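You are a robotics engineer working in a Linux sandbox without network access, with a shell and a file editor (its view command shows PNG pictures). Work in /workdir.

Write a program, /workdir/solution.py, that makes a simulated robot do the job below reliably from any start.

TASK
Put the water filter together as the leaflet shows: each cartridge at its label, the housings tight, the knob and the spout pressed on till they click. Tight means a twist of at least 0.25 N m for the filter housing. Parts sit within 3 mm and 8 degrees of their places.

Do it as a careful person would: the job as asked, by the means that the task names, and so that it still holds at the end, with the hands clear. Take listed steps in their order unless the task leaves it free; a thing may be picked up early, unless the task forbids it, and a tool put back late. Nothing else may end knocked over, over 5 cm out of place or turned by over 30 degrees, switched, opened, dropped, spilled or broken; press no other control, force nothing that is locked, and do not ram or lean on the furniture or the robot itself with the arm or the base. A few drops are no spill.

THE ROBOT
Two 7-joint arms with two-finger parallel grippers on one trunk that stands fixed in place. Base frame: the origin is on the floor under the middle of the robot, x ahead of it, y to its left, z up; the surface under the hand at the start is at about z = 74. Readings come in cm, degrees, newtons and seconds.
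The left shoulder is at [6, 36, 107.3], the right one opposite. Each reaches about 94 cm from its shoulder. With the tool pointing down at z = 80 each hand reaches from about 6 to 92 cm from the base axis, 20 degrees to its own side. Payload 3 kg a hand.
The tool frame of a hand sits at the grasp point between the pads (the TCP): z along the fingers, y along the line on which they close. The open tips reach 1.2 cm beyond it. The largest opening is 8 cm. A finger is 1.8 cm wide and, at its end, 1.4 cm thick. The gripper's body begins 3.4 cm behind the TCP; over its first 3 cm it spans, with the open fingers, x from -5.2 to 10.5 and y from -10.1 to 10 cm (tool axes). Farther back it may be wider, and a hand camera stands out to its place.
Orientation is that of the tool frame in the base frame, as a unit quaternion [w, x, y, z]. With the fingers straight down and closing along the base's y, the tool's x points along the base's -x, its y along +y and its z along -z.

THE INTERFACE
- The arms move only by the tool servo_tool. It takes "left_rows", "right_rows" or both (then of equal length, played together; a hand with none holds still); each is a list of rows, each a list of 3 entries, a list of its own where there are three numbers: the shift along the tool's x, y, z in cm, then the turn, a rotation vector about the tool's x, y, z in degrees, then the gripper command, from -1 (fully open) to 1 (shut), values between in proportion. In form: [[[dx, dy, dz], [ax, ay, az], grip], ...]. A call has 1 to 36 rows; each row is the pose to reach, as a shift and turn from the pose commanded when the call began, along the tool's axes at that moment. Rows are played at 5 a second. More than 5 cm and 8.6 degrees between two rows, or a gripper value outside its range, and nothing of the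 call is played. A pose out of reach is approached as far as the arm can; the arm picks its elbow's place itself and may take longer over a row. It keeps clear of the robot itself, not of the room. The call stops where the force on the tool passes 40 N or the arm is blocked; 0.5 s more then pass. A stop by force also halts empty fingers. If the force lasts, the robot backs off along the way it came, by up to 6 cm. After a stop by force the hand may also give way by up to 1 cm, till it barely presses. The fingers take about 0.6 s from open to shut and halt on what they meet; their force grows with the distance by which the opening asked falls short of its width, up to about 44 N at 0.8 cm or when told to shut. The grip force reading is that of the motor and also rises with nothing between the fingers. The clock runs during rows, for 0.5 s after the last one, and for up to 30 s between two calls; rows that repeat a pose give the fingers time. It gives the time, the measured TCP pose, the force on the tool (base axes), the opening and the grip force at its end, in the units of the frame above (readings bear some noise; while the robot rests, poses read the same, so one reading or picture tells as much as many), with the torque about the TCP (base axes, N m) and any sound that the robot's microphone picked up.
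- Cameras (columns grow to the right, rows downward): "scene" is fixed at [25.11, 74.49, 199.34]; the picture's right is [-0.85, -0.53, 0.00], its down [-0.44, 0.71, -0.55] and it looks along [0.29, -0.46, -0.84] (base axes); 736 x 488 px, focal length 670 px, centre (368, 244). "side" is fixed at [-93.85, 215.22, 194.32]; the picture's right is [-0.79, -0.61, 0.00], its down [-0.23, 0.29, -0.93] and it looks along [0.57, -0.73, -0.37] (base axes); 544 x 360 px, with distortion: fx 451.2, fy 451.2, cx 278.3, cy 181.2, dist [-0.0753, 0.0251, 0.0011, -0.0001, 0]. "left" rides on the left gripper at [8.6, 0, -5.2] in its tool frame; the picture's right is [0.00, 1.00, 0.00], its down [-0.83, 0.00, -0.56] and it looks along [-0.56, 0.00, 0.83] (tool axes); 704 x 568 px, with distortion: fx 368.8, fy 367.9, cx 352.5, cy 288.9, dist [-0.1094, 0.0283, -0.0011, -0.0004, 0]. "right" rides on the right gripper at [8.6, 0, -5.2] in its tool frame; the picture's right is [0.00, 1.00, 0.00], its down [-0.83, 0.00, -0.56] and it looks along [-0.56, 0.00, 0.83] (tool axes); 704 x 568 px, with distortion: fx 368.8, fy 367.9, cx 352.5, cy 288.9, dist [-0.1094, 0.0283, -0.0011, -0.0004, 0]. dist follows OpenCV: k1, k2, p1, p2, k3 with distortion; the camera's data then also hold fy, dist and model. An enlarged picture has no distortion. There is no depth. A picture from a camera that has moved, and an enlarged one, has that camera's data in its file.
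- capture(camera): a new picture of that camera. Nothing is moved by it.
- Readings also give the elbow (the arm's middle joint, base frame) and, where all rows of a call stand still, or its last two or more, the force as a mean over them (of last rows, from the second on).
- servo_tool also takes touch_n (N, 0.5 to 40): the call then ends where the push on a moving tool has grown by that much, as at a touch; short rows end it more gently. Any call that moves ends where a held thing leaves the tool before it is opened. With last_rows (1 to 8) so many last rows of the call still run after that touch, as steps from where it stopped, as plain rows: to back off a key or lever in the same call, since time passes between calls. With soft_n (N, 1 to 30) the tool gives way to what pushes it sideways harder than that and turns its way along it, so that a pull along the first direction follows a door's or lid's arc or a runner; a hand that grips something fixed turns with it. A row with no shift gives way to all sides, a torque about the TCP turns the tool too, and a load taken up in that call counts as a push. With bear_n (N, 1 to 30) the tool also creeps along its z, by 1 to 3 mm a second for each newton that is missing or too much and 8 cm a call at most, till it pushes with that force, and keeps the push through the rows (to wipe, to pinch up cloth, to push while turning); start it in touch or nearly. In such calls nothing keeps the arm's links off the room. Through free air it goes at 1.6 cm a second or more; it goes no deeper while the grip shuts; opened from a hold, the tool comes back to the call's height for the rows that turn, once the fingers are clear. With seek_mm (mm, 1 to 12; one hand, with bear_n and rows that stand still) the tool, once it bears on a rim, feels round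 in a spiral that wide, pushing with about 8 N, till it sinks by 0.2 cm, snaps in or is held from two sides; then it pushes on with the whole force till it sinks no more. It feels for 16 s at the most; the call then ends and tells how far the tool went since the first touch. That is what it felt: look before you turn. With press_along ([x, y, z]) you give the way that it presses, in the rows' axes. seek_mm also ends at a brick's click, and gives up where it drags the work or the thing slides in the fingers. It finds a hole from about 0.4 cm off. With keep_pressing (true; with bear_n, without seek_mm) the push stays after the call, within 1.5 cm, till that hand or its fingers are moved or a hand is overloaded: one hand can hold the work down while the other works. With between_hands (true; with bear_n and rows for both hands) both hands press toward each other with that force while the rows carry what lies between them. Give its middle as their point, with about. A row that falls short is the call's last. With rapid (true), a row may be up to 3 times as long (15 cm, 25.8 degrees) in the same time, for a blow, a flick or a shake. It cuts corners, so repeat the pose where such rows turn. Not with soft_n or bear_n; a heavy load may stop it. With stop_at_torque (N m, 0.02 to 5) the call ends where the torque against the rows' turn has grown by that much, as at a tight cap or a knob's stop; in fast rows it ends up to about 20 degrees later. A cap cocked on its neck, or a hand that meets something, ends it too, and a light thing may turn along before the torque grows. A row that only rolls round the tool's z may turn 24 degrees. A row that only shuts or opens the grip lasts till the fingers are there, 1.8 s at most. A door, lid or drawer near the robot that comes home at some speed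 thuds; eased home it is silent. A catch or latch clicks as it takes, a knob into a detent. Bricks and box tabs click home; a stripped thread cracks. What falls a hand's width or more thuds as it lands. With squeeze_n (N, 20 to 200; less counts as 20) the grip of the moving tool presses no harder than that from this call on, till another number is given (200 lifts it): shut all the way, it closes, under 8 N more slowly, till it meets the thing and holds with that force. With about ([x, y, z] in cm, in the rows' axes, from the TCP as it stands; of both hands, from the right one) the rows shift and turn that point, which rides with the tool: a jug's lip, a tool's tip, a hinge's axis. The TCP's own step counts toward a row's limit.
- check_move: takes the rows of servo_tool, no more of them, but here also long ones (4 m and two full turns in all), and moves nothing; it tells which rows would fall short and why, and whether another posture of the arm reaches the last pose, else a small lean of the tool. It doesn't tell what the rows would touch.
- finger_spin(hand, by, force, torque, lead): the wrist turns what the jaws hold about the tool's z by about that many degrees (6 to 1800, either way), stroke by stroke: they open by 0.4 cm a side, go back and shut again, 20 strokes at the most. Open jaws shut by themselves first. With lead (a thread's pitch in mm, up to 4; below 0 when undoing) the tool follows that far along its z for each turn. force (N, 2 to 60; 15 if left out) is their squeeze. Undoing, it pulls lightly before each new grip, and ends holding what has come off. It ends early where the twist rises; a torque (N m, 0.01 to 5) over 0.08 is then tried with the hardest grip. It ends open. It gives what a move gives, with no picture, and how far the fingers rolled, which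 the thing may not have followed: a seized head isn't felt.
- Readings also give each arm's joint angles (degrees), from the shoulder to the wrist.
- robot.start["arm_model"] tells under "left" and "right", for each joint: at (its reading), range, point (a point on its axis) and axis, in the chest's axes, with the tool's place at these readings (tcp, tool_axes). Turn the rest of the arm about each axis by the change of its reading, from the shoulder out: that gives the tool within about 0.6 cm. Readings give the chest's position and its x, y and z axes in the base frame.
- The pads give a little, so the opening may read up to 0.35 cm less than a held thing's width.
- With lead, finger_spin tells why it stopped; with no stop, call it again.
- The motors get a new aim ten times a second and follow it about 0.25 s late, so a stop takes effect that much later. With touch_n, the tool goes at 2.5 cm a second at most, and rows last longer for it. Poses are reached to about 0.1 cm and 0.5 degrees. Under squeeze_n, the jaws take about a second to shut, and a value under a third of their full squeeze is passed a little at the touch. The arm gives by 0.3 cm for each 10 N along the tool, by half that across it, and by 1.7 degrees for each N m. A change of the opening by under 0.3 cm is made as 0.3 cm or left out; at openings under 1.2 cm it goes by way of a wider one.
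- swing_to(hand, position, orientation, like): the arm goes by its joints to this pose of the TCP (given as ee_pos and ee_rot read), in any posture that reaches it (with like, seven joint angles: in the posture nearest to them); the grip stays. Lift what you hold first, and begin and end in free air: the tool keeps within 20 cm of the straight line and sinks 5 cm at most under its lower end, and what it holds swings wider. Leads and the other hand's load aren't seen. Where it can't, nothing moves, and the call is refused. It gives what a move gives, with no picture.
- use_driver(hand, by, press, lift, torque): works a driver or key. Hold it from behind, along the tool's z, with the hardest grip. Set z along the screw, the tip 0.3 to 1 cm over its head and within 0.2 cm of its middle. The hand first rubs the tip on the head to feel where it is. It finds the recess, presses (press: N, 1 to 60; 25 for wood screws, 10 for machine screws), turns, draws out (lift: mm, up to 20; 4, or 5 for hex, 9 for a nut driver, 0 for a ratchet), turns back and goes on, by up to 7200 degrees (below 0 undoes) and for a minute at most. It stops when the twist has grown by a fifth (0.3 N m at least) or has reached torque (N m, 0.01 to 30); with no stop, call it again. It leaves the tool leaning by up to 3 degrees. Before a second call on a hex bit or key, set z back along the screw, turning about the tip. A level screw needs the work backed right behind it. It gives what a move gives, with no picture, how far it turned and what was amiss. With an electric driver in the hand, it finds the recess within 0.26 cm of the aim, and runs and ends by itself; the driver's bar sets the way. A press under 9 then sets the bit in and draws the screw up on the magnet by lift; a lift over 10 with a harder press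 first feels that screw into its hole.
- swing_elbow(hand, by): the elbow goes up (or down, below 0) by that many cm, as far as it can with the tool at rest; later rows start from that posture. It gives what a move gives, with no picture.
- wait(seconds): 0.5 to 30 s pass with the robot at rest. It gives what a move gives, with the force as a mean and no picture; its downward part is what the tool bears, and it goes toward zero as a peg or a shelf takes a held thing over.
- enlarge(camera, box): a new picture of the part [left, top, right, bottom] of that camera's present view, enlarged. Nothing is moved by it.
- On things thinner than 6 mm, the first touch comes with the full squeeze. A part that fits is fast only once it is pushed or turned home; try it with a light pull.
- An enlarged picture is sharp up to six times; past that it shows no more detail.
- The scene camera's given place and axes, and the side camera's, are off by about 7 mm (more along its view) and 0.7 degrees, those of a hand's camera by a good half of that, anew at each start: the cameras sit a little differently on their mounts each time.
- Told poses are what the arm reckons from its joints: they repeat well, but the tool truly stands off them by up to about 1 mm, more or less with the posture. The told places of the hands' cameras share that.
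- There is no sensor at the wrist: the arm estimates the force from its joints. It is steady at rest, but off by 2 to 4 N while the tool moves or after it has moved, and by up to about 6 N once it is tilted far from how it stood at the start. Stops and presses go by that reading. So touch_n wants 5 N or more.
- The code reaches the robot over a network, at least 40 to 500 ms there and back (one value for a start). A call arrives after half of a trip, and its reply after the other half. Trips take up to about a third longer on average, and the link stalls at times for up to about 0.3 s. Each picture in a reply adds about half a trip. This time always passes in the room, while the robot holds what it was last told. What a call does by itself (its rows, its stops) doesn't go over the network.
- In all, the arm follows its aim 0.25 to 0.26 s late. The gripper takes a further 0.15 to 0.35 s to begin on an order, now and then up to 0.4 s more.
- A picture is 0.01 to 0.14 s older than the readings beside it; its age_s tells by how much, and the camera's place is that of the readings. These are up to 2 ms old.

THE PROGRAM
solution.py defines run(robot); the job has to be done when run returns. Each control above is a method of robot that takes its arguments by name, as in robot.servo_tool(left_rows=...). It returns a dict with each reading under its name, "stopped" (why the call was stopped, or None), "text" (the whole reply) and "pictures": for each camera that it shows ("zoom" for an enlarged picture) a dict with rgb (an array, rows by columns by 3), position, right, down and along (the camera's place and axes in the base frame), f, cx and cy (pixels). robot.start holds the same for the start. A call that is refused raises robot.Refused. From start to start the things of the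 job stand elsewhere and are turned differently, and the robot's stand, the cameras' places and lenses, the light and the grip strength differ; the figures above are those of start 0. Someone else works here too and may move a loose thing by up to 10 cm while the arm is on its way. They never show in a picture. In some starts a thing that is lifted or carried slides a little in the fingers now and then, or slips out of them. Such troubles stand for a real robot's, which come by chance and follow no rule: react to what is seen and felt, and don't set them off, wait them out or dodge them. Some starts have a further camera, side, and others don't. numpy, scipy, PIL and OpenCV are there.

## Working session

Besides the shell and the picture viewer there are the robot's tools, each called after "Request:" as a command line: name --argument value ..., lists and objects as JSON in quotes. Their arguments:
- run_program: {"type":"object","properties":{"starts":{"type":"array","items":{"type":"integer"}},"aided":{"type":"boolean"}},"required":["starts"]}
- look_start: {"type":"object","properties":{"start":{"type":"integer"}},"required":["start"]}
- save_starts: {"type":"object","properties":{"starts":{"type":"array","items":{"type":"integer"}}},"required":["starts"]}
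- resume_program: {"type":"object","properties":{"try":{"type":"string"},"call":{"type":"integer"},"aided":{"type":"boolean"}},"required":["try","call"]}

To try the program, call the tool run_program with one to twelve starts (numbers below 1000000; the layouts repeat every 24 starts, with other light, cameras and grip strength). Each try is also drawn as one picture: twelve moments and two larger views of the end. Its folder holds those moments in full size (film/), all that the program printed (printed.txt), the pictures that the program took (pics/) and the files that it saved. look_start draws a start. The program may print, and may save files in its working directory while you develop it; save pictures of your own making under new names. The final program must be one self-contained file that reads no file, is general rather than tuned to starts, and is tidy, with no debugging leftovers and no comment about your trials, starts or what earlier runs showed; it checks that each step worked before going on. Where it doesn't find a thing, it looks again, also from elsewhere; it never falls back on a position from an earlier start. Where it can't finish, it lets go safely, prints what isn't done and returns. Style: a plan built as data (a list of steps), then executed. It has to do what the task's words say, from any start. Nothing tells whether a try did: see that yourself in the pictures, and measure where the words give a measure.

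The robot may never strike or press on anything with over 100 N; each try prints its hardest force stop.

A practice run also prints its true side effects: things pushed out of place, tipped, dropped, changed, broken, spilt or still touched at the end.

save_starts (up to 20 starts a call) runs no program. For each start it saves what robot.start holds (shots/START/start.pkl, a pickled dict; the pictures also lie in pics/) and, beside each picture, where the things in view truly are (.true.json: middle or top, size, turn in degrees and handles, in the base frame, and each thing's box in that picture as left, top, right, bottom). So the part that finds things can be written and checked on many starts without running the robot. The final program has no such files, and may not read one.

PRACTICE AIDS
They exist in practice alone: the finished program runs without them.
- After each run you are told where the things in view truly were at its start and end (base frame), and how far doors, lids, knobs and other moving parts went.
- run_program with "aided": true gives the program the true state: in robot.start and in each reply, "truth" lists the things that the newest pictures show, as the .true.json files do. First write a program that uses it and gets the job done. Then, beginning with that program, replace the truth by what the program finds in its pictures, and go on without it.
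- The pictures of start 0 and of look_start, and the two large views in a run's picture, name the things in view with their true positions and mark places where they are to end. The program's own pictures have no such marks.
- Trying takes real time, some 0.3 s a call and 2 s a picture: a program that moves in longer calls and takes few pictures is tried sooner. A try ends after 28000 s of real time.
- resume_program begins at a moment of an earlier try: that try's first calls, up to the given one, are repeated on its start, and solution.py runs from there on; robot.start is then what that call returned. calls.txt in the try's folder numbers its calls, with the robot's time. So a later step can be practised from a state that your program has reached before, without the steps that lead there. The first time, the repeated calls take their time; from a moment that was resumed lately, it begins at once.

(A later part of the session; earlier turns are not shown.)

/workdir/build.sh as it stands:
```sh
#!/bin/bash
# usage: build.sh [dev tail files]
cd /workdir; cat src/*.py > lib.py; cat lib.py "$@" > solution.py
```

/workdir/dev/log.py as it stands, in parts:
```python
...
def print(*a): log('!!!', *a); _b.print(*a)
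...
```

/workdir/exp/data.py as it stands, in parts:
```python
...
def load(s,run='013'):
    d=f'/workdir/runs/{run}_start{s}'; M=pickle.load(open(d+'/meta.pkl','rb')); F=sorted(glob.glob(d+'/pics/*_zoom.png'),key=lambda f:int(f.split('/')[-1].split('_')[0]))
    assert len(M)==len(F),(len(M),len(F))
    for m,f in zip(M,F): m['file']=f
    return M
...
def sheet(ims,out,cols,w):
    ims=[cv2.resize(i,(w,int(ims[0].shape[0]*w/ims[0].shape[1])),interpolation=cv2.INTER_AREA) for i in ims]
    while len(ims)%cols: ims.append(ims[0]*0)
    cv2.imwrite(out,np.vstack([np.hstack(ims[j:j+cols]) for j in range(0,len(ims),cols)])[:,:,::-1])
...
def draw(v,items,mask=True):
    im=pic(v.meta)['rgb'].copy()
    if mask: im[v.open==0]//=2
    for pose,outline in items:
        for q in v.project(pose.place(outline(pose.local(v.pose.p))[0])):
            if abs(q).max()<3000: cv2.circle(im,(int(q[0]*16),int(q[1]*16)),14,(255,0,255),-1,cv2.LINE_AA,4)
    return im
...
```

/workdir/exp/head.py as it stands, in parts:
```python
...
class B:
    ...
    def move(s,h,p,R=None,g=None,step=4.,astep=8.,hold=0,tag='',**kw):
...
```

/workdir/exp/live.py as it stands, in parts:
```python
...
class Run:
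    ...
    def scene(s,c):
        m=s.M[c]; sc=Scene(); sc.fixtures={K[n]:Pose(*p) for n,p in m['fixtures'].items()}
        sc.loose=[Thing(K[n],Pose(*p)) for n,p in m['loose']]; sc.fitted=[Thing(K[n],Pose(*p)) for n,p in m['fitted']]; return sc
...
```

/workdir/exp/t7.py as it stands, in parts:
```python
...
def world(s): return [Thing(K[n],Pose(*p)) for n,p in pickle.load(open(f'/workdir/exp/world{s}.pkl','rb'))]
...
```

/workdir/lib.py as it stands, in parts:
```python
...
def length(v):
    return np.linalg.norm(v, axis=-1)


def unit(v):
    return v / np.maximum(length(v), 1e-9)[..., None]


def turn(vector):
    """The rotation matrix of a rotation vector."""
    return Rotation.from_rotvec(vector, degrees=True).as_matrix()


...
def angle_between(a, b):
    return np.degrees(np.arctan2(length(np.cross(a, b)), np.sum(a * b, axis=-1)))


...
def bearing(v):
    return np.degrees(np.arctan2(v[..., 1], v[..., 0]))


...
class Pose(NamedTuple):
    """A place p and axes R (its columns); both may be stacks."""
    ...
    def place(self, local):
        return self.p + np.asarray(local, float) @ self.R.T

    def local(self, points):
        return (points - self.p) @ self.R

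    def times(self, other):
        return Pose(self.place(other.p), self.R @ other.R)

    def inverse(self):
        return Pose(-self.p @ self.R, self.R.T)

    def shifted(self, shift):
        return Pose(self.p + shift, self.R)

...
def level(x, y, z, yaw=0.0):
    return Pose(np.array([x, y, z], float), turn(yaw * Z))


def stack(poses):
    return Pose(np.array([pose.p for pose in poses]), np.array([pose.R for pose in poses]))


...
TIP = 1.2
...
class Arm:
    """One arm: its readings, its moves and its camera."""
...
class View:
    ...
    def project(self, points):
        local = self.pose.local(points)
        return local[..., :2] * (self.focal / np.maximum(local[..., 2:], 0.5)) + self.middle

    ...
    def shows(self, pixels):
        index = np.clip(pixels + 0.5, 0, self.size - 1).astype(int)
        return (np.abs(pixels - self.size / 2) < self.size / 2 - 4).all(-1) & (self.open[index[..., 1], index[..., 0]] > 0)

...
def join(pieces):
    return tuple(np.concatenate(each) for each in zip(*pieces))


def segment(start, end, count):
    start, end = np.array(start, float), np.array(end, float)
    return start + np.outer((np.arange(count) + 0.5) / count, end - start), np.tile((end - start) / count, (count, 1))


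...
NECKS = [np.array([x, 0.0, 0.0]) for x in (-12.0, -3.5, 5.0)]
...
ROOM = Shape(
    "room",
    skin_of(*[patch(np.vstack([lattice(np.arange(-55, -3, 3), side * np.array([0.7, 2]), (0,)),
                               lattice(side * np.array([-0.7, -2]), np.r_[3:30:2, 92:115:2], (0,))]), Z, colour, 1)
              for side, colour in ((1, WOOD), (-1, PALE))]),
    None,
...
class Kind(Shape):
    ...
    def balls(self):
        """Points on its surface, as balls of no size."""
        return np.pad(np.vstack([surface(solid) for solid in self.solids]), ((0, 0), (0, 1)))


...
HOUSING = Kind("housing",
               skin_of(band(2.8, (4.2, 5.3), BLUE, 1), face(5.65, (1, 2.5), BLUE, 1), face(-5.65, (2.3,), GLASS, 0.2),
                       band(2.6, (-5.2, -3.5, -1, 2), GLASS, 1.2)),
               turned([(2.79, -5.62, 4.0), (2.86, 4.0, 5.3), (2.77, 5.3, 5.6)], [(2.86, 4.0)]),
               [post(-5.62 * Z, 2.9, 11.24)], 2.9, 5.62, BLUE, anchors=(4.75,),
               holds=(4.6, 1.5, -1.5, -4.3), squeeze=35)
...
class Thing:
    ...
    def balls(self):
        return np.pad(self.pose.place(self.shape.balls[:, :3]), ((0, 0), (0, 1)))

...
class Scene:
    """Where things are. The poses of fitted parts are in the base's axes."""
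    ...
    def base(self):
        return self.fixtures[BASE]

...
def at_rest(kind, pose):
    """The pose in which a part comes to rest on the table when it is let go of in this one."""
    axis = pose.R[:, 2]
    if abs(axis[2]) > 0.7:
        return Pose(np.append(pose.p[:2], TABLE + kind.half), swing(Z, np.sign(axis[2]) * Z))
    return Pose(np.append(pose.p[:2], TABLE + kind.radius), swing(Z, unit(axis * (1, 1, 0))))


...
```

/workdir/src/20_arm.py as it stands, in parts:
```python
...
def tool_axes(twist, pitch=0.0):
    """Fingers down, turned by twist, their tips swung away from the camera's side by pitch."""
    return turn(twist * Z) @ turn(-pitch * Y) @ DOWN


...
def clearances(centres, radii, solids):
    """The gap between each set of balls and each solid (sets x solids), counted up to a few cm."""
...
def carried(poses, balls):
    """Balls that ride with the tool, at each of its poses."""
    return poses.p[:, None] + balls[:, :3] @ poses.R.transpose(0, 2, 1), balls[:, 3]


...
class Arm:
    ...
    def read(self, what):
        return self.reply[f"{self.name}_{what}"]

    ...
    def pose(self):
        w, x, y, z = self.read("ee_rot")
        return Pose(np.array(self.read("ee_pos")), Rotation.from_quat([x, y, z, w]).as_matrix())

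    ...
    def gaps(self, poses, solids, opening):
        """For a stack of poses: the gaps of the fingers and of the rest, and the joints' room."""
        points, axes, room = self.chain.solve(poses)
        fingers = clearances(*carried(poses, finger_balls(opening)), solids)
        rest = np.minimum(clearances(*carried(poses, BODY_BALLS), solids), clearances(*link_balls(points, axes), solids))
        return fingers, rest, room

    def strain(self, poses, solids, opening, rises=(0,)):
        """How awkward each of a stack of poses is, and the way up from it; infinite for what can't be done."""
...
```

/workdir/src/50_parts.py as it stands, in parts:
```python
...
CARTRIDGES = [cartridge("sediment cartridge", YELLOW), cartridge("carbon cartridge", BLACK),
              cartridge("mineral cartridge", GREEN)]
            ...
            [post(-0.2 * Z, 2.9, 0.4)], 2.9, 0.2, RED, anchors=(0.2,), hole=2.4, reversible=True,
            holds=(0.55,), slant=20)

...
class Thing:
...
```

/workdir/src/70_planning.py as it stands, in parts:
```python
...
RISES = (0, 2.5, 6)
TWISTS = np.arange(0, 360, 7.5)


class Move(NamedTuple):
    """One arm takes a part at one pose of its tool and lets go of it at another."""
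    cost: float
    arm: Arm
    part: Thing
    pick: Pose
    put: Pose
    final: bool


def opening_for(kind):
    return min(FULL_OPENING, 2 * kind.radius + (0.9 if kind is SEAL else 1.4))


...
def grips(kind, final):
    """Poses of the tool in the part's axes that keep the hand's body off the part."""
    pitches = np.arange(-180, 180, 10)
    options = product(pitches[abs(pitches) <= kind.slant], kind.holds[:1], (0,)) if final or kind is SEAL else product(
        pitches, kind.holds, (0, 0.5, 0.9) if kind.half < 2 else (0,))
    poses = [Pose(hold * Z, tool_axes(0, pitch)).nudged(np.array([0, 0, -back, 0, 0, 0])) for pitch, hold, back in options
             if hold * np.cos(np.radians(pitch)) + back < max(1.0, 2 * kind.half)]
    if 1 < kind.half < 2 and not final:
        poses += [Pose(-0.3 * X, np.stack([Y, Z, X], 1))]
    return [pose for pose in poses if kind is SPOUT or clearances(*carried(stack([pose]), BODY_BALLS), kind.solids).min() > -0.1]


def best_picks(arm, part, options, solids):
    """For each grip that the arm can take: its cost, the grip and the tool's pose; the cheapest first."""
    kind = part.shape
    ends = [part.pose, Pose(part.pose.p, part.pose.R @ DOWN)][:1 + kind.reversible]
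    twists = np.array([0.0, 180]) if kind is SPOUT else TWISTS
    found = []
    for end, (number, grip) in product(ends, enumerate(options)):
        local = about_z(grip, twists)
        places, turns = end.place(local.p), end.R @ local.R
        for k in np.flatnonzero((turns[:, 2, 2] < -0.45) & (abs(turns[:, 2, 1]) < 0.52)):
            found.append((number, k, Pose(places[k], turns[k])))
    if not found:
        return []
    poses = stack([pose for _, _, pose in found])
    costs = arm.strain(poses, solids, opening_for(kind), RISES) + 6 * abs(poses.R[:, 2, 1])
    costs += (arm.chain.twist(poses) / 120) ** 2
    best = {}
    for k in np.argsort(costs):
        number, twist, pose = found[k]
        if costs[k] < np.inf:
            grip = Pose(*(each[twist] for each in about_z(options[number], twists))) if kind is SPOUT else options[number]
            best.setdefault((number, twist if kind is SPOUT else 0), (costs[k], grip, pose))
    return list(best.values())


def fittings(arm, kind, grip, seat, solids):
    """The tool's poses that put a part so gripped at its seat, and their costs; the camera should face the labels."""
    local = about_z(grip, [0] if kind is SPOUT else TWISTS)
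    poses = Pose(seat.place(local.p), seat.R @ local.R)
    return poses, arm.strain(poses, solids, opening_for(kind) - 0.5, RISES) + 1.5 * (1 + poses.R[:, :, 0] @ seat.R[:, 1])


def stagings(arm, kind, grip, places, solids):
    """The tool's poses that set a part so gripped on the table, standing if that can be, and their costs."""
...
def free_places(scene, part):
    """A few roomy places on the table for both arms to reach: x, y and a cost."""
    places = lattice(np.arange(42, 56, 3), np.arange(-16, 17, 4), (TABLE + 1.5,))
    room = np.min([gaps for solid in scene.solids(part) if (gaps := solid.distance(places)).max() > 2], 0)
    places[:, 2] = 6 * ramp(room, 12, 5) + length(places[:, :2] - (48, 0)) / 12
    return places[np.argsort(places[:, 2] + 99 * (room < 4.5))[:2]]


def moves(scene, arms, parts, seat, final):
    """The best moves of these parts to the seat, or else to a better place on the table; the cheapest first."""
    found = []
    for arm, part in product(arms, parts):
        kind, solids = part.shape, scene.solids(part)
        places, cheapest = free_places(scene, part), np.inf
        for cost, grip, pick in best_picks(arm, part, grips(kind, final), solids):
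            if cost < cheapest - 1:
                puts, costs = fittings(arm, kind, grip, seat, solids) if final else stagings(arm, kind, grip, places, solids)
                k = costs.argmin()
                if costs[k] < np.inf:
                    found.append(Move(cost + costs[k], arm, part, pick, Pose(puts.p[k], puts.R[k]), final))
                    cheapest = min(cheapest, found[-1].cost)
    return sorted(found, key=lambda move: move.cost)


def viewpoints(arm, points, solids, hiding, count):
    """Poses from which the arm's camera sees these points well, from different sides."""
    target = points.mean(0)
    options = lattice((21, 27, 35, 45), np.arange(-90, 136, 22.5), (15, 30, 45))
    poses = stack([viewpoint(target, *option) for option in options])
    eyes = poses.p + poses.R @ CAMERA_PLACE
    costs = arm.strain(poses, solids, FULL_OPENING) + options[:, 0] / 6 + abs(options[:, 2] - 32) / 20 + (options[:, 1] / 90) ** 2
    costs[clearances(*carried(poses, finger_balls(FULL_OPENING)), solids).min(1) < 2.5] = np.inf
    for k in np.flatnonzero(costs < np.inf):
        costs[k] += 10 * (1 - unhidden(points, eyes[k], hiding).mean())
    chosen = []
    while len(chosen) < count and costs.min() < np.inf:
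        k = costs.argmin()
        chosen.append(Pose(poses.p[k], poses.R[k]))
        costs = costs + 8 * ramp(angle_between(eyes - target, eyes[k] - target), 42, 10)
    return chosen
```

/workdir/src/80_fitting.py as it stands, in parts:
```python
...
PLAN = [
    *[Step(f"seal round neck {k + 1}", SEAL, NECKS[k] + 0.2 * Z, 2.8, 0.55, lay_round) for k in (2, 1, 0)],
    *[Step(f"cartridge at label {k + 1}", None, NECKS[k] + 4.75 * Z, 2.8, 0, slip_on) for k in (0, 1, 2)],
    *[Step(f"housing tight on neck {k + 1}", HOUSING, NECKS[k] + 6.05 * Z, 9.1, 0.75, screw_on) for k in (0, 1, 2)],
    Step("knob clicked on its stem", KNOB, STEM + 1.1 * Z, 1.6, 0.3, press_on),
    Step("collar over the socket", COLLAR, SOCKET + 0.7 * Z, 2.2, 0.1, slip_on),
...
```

```bash
cd /workdir; python3 - <<'E'
p='src/70_planning.py'; s=open(p).read()
a=s.index('class Move'); b=s.index('def opening_for')
s=s[:a]+'''class Move(NamedTuple):
    """One arm meets a part at one pose of its tool and leaves it at another."""
    cost: float
    arm: Arm
    part: Thing
    pick: Pose
    put: Pose


'''+s[b:]
s=s.replace("pitches, kind.holds, (0, 0.5, 0.9) if kind.half < 2 else (0,))","pitches, kind.holds, (0, 0.5, 0.9) if kind.half < 2 else (0, 0.8))")
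s=s.replace('''    costs += (arm.chain.twist(poses) / 120) ** 2
    best = {}''','''    costs += (arm.chain.twist(poses) / 120) ** 2
    if kind.half > 2:
        costs += 5 * length(part.pose.local(poses.p)[:, :2])
    best = {}''')
a=s.index('def moves('); b=s.index('def viewpoints')
s=s[:a]+'''def carrying_moves(scene, arm, part, options, endings):
    """Moves that begin with one of these grips and end at the best of the poses that endings gives for it."""
    solids, found = scene.solids(part), []
    for cost, grip, pick in best_picks(arm, part, options, solids):
        if all(cost < move.cost - 1 for move in found):
            puts, costs = endings(grip, solids)
            k = costs.argmin()
            if costs[k] < np.inf:
                found.append(Move(cost + costs[k], arm, part, pick, Pose(puts.p[k], puts.R[k])))
    return found


def moves_to_seat(scene, arm, part, seat):
    return carrying_moves(scene, arm, part, grips(part.shape, True),
                          lambda grip, solids: fittings(arm, part.shape, grip, seat, solids))


def moves_to_table(scene, arm, part, seat):
    places = free_places(scene, part)
    return carrying_moves(scene, arm, part, grips(part.shape, False),
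                          lambda grip, solids: stagings(arm, part.shape, grip, places, solids))


def strokes_to_grip(scene, arm, part, way):
    """How many strokes roll a lying part along way till it can be gripped; None if it meets something first."""
    kind, solids = part.shape, scene.solids(part)
    now = clearances(*carried(stack([level(0, 0, 0)]), part.balls), solids)[0]
    for strokes in range(1, 6):
        rolled = Thing(kind, part.pose.shifted(strokes * STROKE / 2 * kind.radius * way))
        if (clearances(*carried(stack([level(0, 0, 0)]), rolled.balls), solids)[0] < np.minimum(now, 0) - 0.4).any():
            return None
        if best_picks(arm, rolled, grips(kind, False), solids):
            return strokes
    return None


def rolling_moves(scene, arm, part, seat):
    """Strokes of the fingertips over a lying part that roll it out of a tight place."""
    kind, axis, solids, found = part.shape, part.pose.R[:, 2], scene.solids(part), []
    if kind.half < 2 or abs(axis[2]) > 0.3:
        return found
    for way in np.outer((1, -1), unit(np.cross(Z, axis))):
        strokes = strokes_to_grip(scene, arm, part, way)
        if strokes is None:
            continue
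        poses = []
        for along, lean, twist in product(np.linspace(-0.4, 0.4, 3) * kind.half, (-15, 0, 15, 30, 45, 60), (0, 180)):
            R = turn(lean * np.cross(Z, way)) @ tool_axes(bearing(way) + twist)
            edge = TIP * R[:, 2] + 0.9 * np.sin(np.radians(min(abs(lean), 15) * 6)) * way_down(R[:, 0])
            poses.append(Pose(part.pose.p + along * axis + kind.radius * (0.95 * Z - 0.3 * way) - edge, R))
        picks = stack(poses)
        puts = picks.shifted(STROKE * kind.radius * way)
        costs = arm.strain(picks, solids, STROKE_OPENING, RISES) + arm.strain(puts, solids, STROKE_OPENING, RISES)
        k = costs.argmin()
        if costs[k] < np.inf:
            found.append(Move(costs[k] + 5 * strokes, arm, part, poses[k], Pose(puts.p[k], puts.R[k])))
    return found


'''+s[b:]
s=s.replace("edge = TIP * R[:, 2] + 0.9 * np.sin(np.radians(min(abs(lean), 15) * 6)) * way_down(R[:, 0])","edge = TIP * R[:, 2] + 0.9 * np.sign(lean) * np.cross(R[:, 2], np.cross(Z, way))")
s=s.replace('''TWISTS = np.arange(0, 360, 7.5)
''','''TWISTS = np.arange(0, 360, 7.5)
STROKE = 1.6            # in radii of the part that is rolled
STROKE_OPENING = 2.0
''')
open(p,'w').write(s)
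p='src/80_fitting.py'; s=open(p).read()
s=s.replace("SEAL, NECKS[k] + 0.2 * Z, 2.8, 0.55","SEAL, NECKS[k] + 0.2 * Z, 2.8, 0.9")
open(p,'w').write(s)
p='src/50_parts.py'; s=open(p).read()
s=s.replace("holds=(0.55,), slant=20)","holds=(0.45,), slant=20)")
open(p,'w').write(s)
E
./build.sh; cat > exp/t10.py <<'E'
from t7 import *
import time
class FR: pass
def show(m,how):
    f=lambda p:'tw %4d lean %2d'%(m.arm.chain.twist(p),angle_between(p.R[:,2],-Z))
    part=m.put.times(m.pick.inverse()).times(m.part.pose)
    return '%s %s %s %s cost %.1f pick[%s] put[%s] at %s tilt %d'%(how.__name__[-7:],m.arm.name,m.part.shape.name[:7],m.part.pose.p.round(),m.cost,f(m.pick),f(m.put),part.p.round(),angle_between(part.R[:,2],Z))
def simulate(sc,arms,out=print):
    steps=[st._replace(kind=st.kind or CARTRIDGES[np.argmin(length(np.array(NECKS)-st.seat))]) for st in PLAN]; ok=True
    for group in (steps[:3],steps[3:6],steps[6:9],steps[9:10],steps[10:11],steps[11:]):
        group=list(group); n=0
        while group:
            t=time.time(); n+=1; M=[]
            for how in (moves_to_seat,moves_to_table,rolling_moves):
                for st in group:
                    seat=sc.base.times(level(*st.seat+st.rest*Z))
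                    M=sorted([m for a in arms for p in sc.loose if p.shape is st.kind for m in how(sc,a,p,seat)],key=lambda m:m.cost)
                    if M: break
                if M: break
            if not M or n>16:
                out('  NONE',[st.name for st in group],[p.pose.p.round() for p in sc.loose if p.shape in [st.kind for st in group]]); ok=False
                for st in group: sc.loose.remove([p for p in sc.loose if p.shape is st.kind][0]); sc.fitted.append(Thing(st.kind,level(*st.seat)))
                break
            m=M[0]; out('  %.1fs'%(time.time()-t),show(m,how)); part=m.part
            if how is moves_to_seat: sc.loose.remove(part); sc.fitted.append(Thing(st.kind,level(*st.seat))); group=[g for g in group if g is not st]
            elif how is moves_to_table: part.pose=at_rest(part.shape,m.put.times(m.pick.inverse()).times(part.pose))
            else: part.pose=part.pose.shifted((m.put.p-m.pick.p)/2)
    return ok
def load_scene(s):
    r=FR(); r.start=pickle.load(open(f'/workdir/shots/{s-24}/start.pkl','rb')); arms=[Arm(r,'left'),Arm(r,'right')]
    W=world(s); sc=Scene(); sc.fixtures={w.shape:w.pose for w in sorted(W[:5],key=lambda w:w.shape is not ROOM)}; sc.loose=W[5:]; return sc,arms
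if __name__=='__main__':
  for s in map(int,sys.argv[1:]):
    sc,arms=load_scene(s); print(s,sc.base.p); simulate(sc,arms)
E
cd exp; export OMP_NUM_THREADS=1 OPENBLAS_NUM_THREADS=1; (python3 t10.py 24 25 > /tmp/a.txt & python3 t10.py 28 35 33 > /tmp/b.txt; wait); cat /tmp/a.txt;  grep -E "^[0-9]|NONE|table|moves|seal" /tmp/b.txt
```

```text
24 [68.65  4.57 77.58]
  1.0s to_seat left seal [62. 36. 76.] cost 0.9 pick[tw   14 lean  0] put[tw    6 lean  0] at [69. -0. 79.] tilt 0
  0.6s to_seat left seal [63. 45. 76.] cost 1.0 pick[tw   15 lean  0] put[tw  -16 lean  0] at [68.  8. 79.] tilt 0
  0.4s to_seat left seal [62. 28. 76.] cost 0.9 pick[tw   -7 lean  0] put[tw    6 lean  0] at [67. 16. 79.] tilt 0
  0.3s to_seat left sedimen [76. 37. 80.] cost 0.1 pick[tw   45 lean  0] put[tw    6 lean  0] at [67. 16. 82.] tilt 0
  0.3s to_seat left carbon  [75. 26. 80.] cost 0.3 pick[tw    0 lean  0] put[tw    6 lean  0] at [68.  8. 82.] tilt 0
  0.3s to_seat left mineral [76. 46. 80.] cost 0.3 pick[tw    0 lean  0] put[tw    6 lean  0] at [69. -0. 82.] tilt 0
  0.2s to_seat right housing [ 73. -19.  81.] cost 0.0 pick[tw    0 lean  0] put[tw    6 lean  0] at [68.  8. 84.] tilt 0
  2.6s o_table right housing [ 73. -31.  78.] cost 10.9 pick[tw   80 lean 24] put[tw  -75 lean 70] at [48.  0. 80.] tilt 0
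  0.2s to_seat left housing [48.  0. 80.] cost 0.0 pick[tw    0 lean  0] put[tw    6 lean  0] at [67. 16. 84.] tilt 0
  NONE ['housing tight on neck 3'] [array([ 72., -53.,  77.])]
  0.5s to_seat right knob [ 60. -28.  76.] cost 3.0 pick[tw  -60 lean 10] put[tw   81 lean  9] at [74. -7. 79.] tilt 0
  0.4s to_seat right collar [ 81. -37.  75.] cost 4.1 pick[tw    0 lean  0] put[tw   36 lean  0] at [67. -8. 78.] tilt 0
  0.2s to_seat right spout [ 65. -36.  83.] cost 2.1 pick[tw   90 lean  0] put[tw   96 lean  0] at [67. -8. 86.] tilt 0
25 [74.12 -0.97 77.66]
  0.8s to_seat left seal [74. 39. 76.] cost 1.6 pick[tw    0 lean 10] put[tw  -26 lean  9] at [74. -6. 79.] tilt 0
  0.5s to_seat left seal [72. 22. 76.] cost 1.1 pick[tw   45 lean  0] put[tw  -18 lean  0] at [74.  3. 79.] tilt 0
  0.2s to_seat left seal [73. 31. 76.] cost 1.6 pick[tw  -30 lean 10] put[tw   -3 lean  9] at [73. 11. 79.] tilt 0
  0.3s to_seat left sedimen [86. 28. 80.] cost 0.7 pick[tw  -14 lean 10] put[tw    3 lean  9] at [73. 11. 82.] tilt 0
  0.4s to_seat left carbon  [86. 18. 80.] cost 0.7 pick[tw    0 lean 20] put[tw   33 lean 19] at [74.  3. 82.] tilt 0
  0.3s to_seat left mineral [81. 33. 80.] cost 0.7 pick[tw    0 lean 10] put[tw  -11 lean  9] at [74. -6. 82.] tilt 0
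  3.8s o_table right housing [ 78. -48.  78.] cost 5.2 pick[tw   50 lean 24] put[tw   75 lean 59] at [48.  0. 80.] tilt 0
  0.2s to_seat left housing [48.  0. 80.] cost 0.0 pick[tw    0 lean  0] put[tw    3 lean  0] at [73. 11. 84.] tilt 0
  3.0s o_table right housing [ 75. -25.  78.] cost 8.9 pick[tw   92 lean 24] put[tw  -30 lean 70] at [48.  0. 80.] tilt 0
  0.2s to_seat left housing [48.  0. 80.] cost 0.0 pick[tw    0 lean  0] put[tw    3 lean  0] at [74.  3. 84.] tilt 0
  4.3s g_moves right housing [ 92. -36.  77.] cost 8.1 pick[tw  149 lean 29] put[tw  149 lean 29] at [ 88. -33.  77.] tilt 89
  0.8s o_table right housing [ 90. -35.  77.] cost 20.6 pick[tw   60 lean 12] put[tw   90 lean  9] at [48. -0. 77.] tilt 90
  1.1s o_table right housing [48. -0. 77.] cost 2.8 pick[tw   90 lean 39] put[tw   74 lean 50] at [48. -0. 80.] tilt 0
  0.1s to_seat right housing [48. -0. 80.] cost 0.0 pick[tw    0 lean  0] put[tw    3 lean  0] at [74. -6. 84.] tilt 0
  0.7s to_seat right knob [ 68. -24.  76.] cost 2.1 pick[tw   60 lean 20] put[tw   71 lean 19] at [ 79. -13.  79.] tilt 0
  0.3s to_seat right collar [ 65. -29.  76.] cost 6.1 pick[tw  -27 lean 15] put[tw  -56 lean 19] at [ 72. -14.  78.] tilt 0
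  0.2s to_seat right spout [ 72. -41.  83.] cost 2.0 pick[tw   79 lean  0] put[tw   93 lean  0] at [ 72. -14.  86.] tilt 0
28 [66.59 -1.24 77.54]
  1.2s to_seat left seal [62. 39. 76.] cost 0.8 pick[tw    0 lean  0] put[tw    4 lean  0] at [67. -6. 79.] tilt 0
  0.9s to_seat left seal [62. 30. 76.] cost 1.0 pick[tw    7 lean  0] put[tw   26 lean  0] at [66.  2. 79.] tilt 0
  0.5s to_seat left seal [62. 22. 76.] cost 1.1 pick[tw  -14 lean  0] put[tw    4 lean  0] at [66. 11. 79.] tilt 0
  2.2s o_table left carbon  [83. 22. 76.] cost 3.9 pick[tw   -1 lean 19] put[tw   74 lean 70] at [48.  0. 79.] tilt 0
  5.1s o_table left housing [ 69. -24.  78.] cost 5.7 pick[tw   18 lean 30] put[tw  -59 lean 59] at [48.  0. 80.] tilt 0
  1.5s o_table right housing [ 75. -40.  78.] cost 12.8 pick[tw   -2 lean  9] put[tw   90 lean  9] at [48.  0. 77.] tilt 90
  1.4s o_table left housing [48.  0. 77.] cost 2.9 pick[tw  -89 lean 39] put[tw  -75 lean 50] at [48.  0. 80.] tilt 0
35 [69.13 -0.86 77.54]
  0.9s to_seat left seal [62. 32. 76.] cost 0.8 pick[tw    0 lean  0] put[tw    5 lean  0] at [70. -6. 79.] tilt 0
  0.6s to_seat left seal [62. 23. 76.] cost 0.9 pick[tw   -7 lean  0] put[tw  -17 lean  0] at [69.  3. 79.] tilt 0
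  0.2s to_seat left seal [62. 40. 76.] cost 1.5 pick[tw  -14 lean  0] put[tw    5 lean  0] at [68. 11. 79.] tilt 0
  1.6s o_table left sedimen [84. 29. 76.] cost 3.7 pick[tw   -3 lean 19] put[tw   59 lean 70] at [48.  0. 79.] tilt 0
  3.9s o_table right housing [ 73. -26.  78.] cost 5.6 pick[tw  101 lean 30] put[tw   75 lean 59] at [48.  0. 80.] tilt 0
  2.3s o_table right housing [ 72. -50.  78.] cost 13.5 pick[tw   90 lean  8] put[tw   90 lean  0] at [48.  0. 77.] tilt 90
  1.9s o_table right housing [48.  0. 77.] cost 2.8 pick[tw  -90 lean 39] put[tw   74 lean 50] at [48.  0. 80.] tilt 0
  0.6s o_table right housing [ 91. -33.  77.] cost 21.2 pick[tw  113 lean 24] put[tw   90 lean  9] at [48.  0. 77.] tilt 90
  1.3s o_table right housing [48.  0. 77.] cost 2.8 pick[tw  -90 lean 39] put[tw   74 lean 50] at [48. -0. 80.] tilt 0
33 [72.22 -5.9  77.51]
  1.2s to_seat right seal [66. 17. 76.] cost 1.7 pick[tw    7 lean  9] put[tw   16 lean  9] at [ 72. -11.  79.] tilt 0
  0.5s to_seat left seal [67. 34. 76.] cost 0.9 pick[tw    0 lean  0] put[tw   23 lean  0] at [72. -2. 79.] tilt 0
  0.2s to_seat left seal [66. 25. 76.] cost 0.8 pick[tw   -7 lean  0] put[tw    1 lean  0] at [72.  6. 79.] tilt 0
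  2.9s o_table right housing [ 76. -28.  78.] cost 4.9 pick[tw   17 lean 30] put[tw    0 lean 59] at [48.  0. 80.] tilt 0
  2.1s o_table right housing [ 82. -47.  78.] cost 11.4 pick[tw    0 lean 29] put[tw  -45 lean 70] at [48.  0. 80.] tilt 0
  1.4s o_table right housing [ 87. -37.  77.] cost 15.0 pick[tw   70 lean 15] put[tw   89 lean  0] at [48. -0. 77.] tilt 89
  1.2s o_table right housing [48. -0. 77.] cost 2.8 pick[tw   90 lean 39] put[tw   74 lean 50] at [48.  0. 80.] tilt 0
```

```bash
cd /workdir/exp; export OMP_NUM_THREADS=1 OPENBLAS_NUM_THREADS=1; python3 - <<'E'
from t10 import *
sc,arms=load_scene(24); part=[p for p in sc.loose if p.shape is HOUSING and p.pose.p[1]<-50][0]
sc.loose=[p for p in sc.loose if p.shape is not HOUSING or p is part]
print(sc.fixtures[ROOM],part.pose, part.balls[:,1].min())
kind,axis,solids,arm=part.shape, part.pose.R[:, 2], sc.solids(part),arms[1]
for way in np.outer((1, -1), unit(np.cross(Z, axis))):
    print(way,strokes_to_grip(sc,arm,part,way))
    for along, lean, twist in product(np.linspace(-0.4, 0.4, 3) * kind.half, ( 15, 30, 45, 60), (0, 180)):
        if way[1]<0: break
        R = turn(lean * np.cross(Z, way)) @ tool_axes(bearing(way) + twist)
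        edge = TIP * R[:, 2] + 0.9 * np.sign(lean) * np.cross(R[:, 2], np.cross(Z, way))
        P=stack([Pose(part.pose.p + along * axis + kind.radius * (0.95 * Z - 0.3 * way) - edge, R)])
        f,r,room=arm.gaps(P,solids,2); f2,r2,room2=arm.gaps(P.shifted(4.6*way),solids,2)
        print(round(along,1),lean,twist,R[:,2],edge,'%.1f %d | %.1f %d | %d'%(f.min(),f.argmin(),r.min(),r.argmin(),room[0]),' end %.1f %d | %.1f %d | %d'%(f2.min(),f2.argmin(),r2.min(),r2.argmin(),room2[0]))
E
```

```text
Pose(p=array([104.65, -55.93,  74.  ]), R=array([[1., 0., 0.],
       [0., 1., 0.],
       [0., 0., 1.]])) Pose(p=array([ 71.56, -52.7 ,  76.85]), R=array([[-0.35, -0.  , -0.94],
       [-0.94,  0.  ,  0.35],
       [ 0.  ,  1.  , -0.  ]])) -57.384433255088695
[-0.35 -0.94  0.  ] None
[ 0.35  0.94 -0.  ] 2
-2.2 15 0 [-0.09 -0.24 -0.97] [ 0.2   0.52 -1.39] -1.0 2 | -8.4 2 | 49  end 3.4 2 | -4.1 2 | 47
-2.2 15 180 [-0.09 -0.24 -0.97] [ 0.2   0.52 -1.39] -1.0 2 | -6.1 2 | 8  end 3.4 2 | -2.3 2 | 5
-2.2 30 0 [-0.18 -0.47 -0.87] [ 0.06  0.17 -1.49] -0.8 2 | -5.8 2 | 44  end 3.5 2 | -1.5 2 | 40
-2.2 30 180 [-0.18 -0.47 -0.87] [ 0.06  0.17 -1.49] -0.8 2 | -2.2 2 | -1  end 3.5 2 | 2.1 2 | -1
-2.2 45 0 [-0.25 -0.66 -0.71] [-0.07 -0.2  -1.48] -0.5 2 | -2.7 2 | 37  end 3.8 2 | 1.6 2 | 32
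-2.2 45 180 [-0.25 -0.66 -0.71] [-0.07 -0.2  -1.48] -0.5 2 | -0.9 2 | -1  end 3.8 2 | 1.4 25 | -1
-2.2 60 0 [-0.3  -0.81 -0.5 ] [-0.21 -0.55 -1.38] -0.2 2 | -0.3 33 | 28  end 4.1 2 | 2.0 33 | 20
-2.2 60 180 [-0.3  -0.81 -0.5 ] [-0.21 -0.55 -1.38] -0.2 2 | -0.4 0 | -1  end 4.1 2 | -0.8 19 | -1
0.0 15 0 [-0.09 -0.24 -0.97] [ 0.2   0.52 -1.39] -0.2 2 | -7.6 2 | 51  end 4.1 2 | -3.3 2 | 53
0.0 15 180 [-0.09 -0.24 -0.97] [ 0.2   0.52 -1.39] -0.2 2 | -5.6 2 | 6  end 4.1 2 | -1.7 2 | 3
0.0 30 0 [-0.18 -0.47 -0.87] [ 0.06  0.17 -1.49] 0.0 2 | -5.0 2 | 51  end 4.3 2 | -0.7 2 | 47
0.0 30 180 [-0.18 -0.47 -0.87] [ 0.06  0.17 -1.49] 0.0 2 | -1.5 2 | -1  end 4.3 2 | 2.6 33 | -1
0.0 45 0 [-0.25 -0.66 -0.71] [-0.07 -0.2  -1.48] 0.3 2 | -1.9 2 | 45  end 4.6 2 | 1.1 29 | 40
0.0 45 180 [-0.25 -0.66 -0.71] [-0.07 -0.2  -1.48] 0.3 2 | -0.1 2 | -1  end 4.6 2 | 1.1 29 | -1
0.0 60 0 [-0.3  -0.81 -0.5 ] [-0.21 -0.55 -1.38] 0.6 2 | -1.2 31 | 36  end 5.0 1 | 0.6 29 | 30
0.0 60 180 [-0.3  -0.81 -0.5 ] [-0.21 -0.55 -1.38] 0.6 2 | -1.2 31 | -1  end 5.0 1 | -1.6 19 | -1
2.2 15 0 [-0.09 -0.24 -0.97] [ 0.2   0.52 -1.39] 0.6 2 | -6.8 2 | 48  end 4.9 2 | -2.5 2 | 50
2.2 15 180 [-0.09 -0.24 -0.97] [ 0.2   0.52 -1.39] 0.6 2 | -5.0 2 | 5  end 4.9 2 | -1.1 2 | 2
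2.2 30 0 [-0.18 -0.47 -0.87] [ 0.06  0.17 -1.49] 0.8 2 | -4.2 2 | 56  end 5.0 0 | 0.1 2 | 54
2.2 30 180 [-0.18 -0.47 -0.87] [ 0.06  0.17 -1.49] 0.8 2 | -0.7 2 | -1  end 5.0 0 | 1.0 31 | -1
2.2 45 0 [-0.25 -0.66 -0.71] [-0.07 -0.2  -1.48] 1.1 2 | -1.2 2 | 51  end 5.0 0 | -1.0 31 | 46
2.2 45 180 [-0.25 -0.66 -0.71] [-0.07 -0.2  -1.48] 1.1 2 | -0.3 33 | -1  end 5.0 0 | -1.0 31 | -1
2.2 60 0 [-0.3  -0.81 -0.5 ] [-0.21 -0.55 -1.38] 1.4 2 | -1.7 32 | 43  end 5.0 1 | -1.6 29 | 37
2.2 60 180 [-0.3  -0.81 -0.5 ] [-0.21 -0.55 -1.38] 1.4 2 | -1.7 32 | -1  end 5.0 1 | -1.6 29 | -1
```

```bash
cd /workdir/exp; export OMP_NUM_THREADS=1 OPENBLAS_NUM_THREADS=1; python3 - <<'E'
from t7 import *
V,T,b=scene(24,('close','survey'))
W=world(24); room=[w for w in W if w.shape is ROOM][0].pose
part=[p for p in W if p.shape is HOUSING and p.pose.p[1]<-50][0]
vs=[v for v in V if v.shows(v.project(part.pose.p))]
vs=sorted(vs,key=lambda v:length(v.pose.p-part.pose.p))[:4]
edge=lambda eye: join([segment((-60,0,0),(0,0,0),40),segment((0,0,0),(0,60,0),40)])
sheet([draw(v,[(room,edge)],False) for v in vs],'../v/a.png',2,800)
print([v.pose.p for v in vs])
E
python3 - <<'E'
import json
for f in ('scene','side'):
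    d=json.load(open(f'/workdir/shots/0/pics/000_{f}.true.json'))
    for t in (d if isinstance(d,list) else d['things']):
        if 'hous' not in t['name'] and 'cart' not in t['name']: print(f,t)
E
```

```text
[array([ 63.93, -39.94, 100.14]), array([ 71.08, -27.13,  96.71]), array([ 67.85, -32.34, 103.66]), array([ 52.17, -45.33, 105.22])]
scene {'name': 'filter base', 'centre': [68.6, 4.6, 77.1], 'size': [32.0, 13.0, 6.3], 'yaw': -84.0, 'tilt': 0, 'foot_top_z': [74.0, 80.3], 'box': [355, 182, 422, 238]}
scene {'name': 'spout collar', 'centre': [80.6, -36.5, 74.7], 'size': [3.6, 3.6, 1.4], 'yaw': -17.0, 'tilt': 0, 'foot_top_z': [74.0, 75.4], 'box': [406, 108, 421, 121]}
scene {'name': 'flow knob', 'centre': [59.6, -27.7, 76.3], 'size': [2.8, 2.8, 2.2], 'yaw': 2.0, 'tilt': 0, 'foot_top_z': [75.2, 77.4], 'box': [466, 159, 479, 173]}
scene {'name': 'swivel spout', 'centre': [61.5, -35.9, 83.2], 'size': [1.2, 8.4, 16.2], 'yaw': -89.0, 'tilt': 1, 'foot_top_z': [75.1, 91.4], 'box': [466, 94, 504, 131]}
side {'name': 'filter base', 'centre': [68.6, 4.6, 77.1], 'size': [32.0, 13.0, 6.3], 'yaw': -84.0, 'tilt': 0, 'foot_top_z': [74.0, 80.3], 'box': [259, 185, 301, 210]}
side {'name': 'spout collar', 'centre': [80.6, -36.5, 74.7], 'size': [3.6, 3.6, 1.4], 'yaw': -17.0, 'tilt': 0, 'foot_top_z': [74.0, 75.4]}
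side {'name': 'flow knob', 'centre': [59.6, -27.7, 76.3], 'size': [2.8, 2.8, 2.2], 'yaw': 2.0, 'tilt': 0, 'foot_top_z': [75.2, 77.4]}
side {'name': 'swivel spout', 'centre': [61.5, -35.9, 83.2], 'size': [1.2, 8.4, 16.2], 'yaw': -89.0, 'tilt': 1, 'foot_top_z': [75.1, 91.4], 'box': [318, 159, 329, 176]}
```

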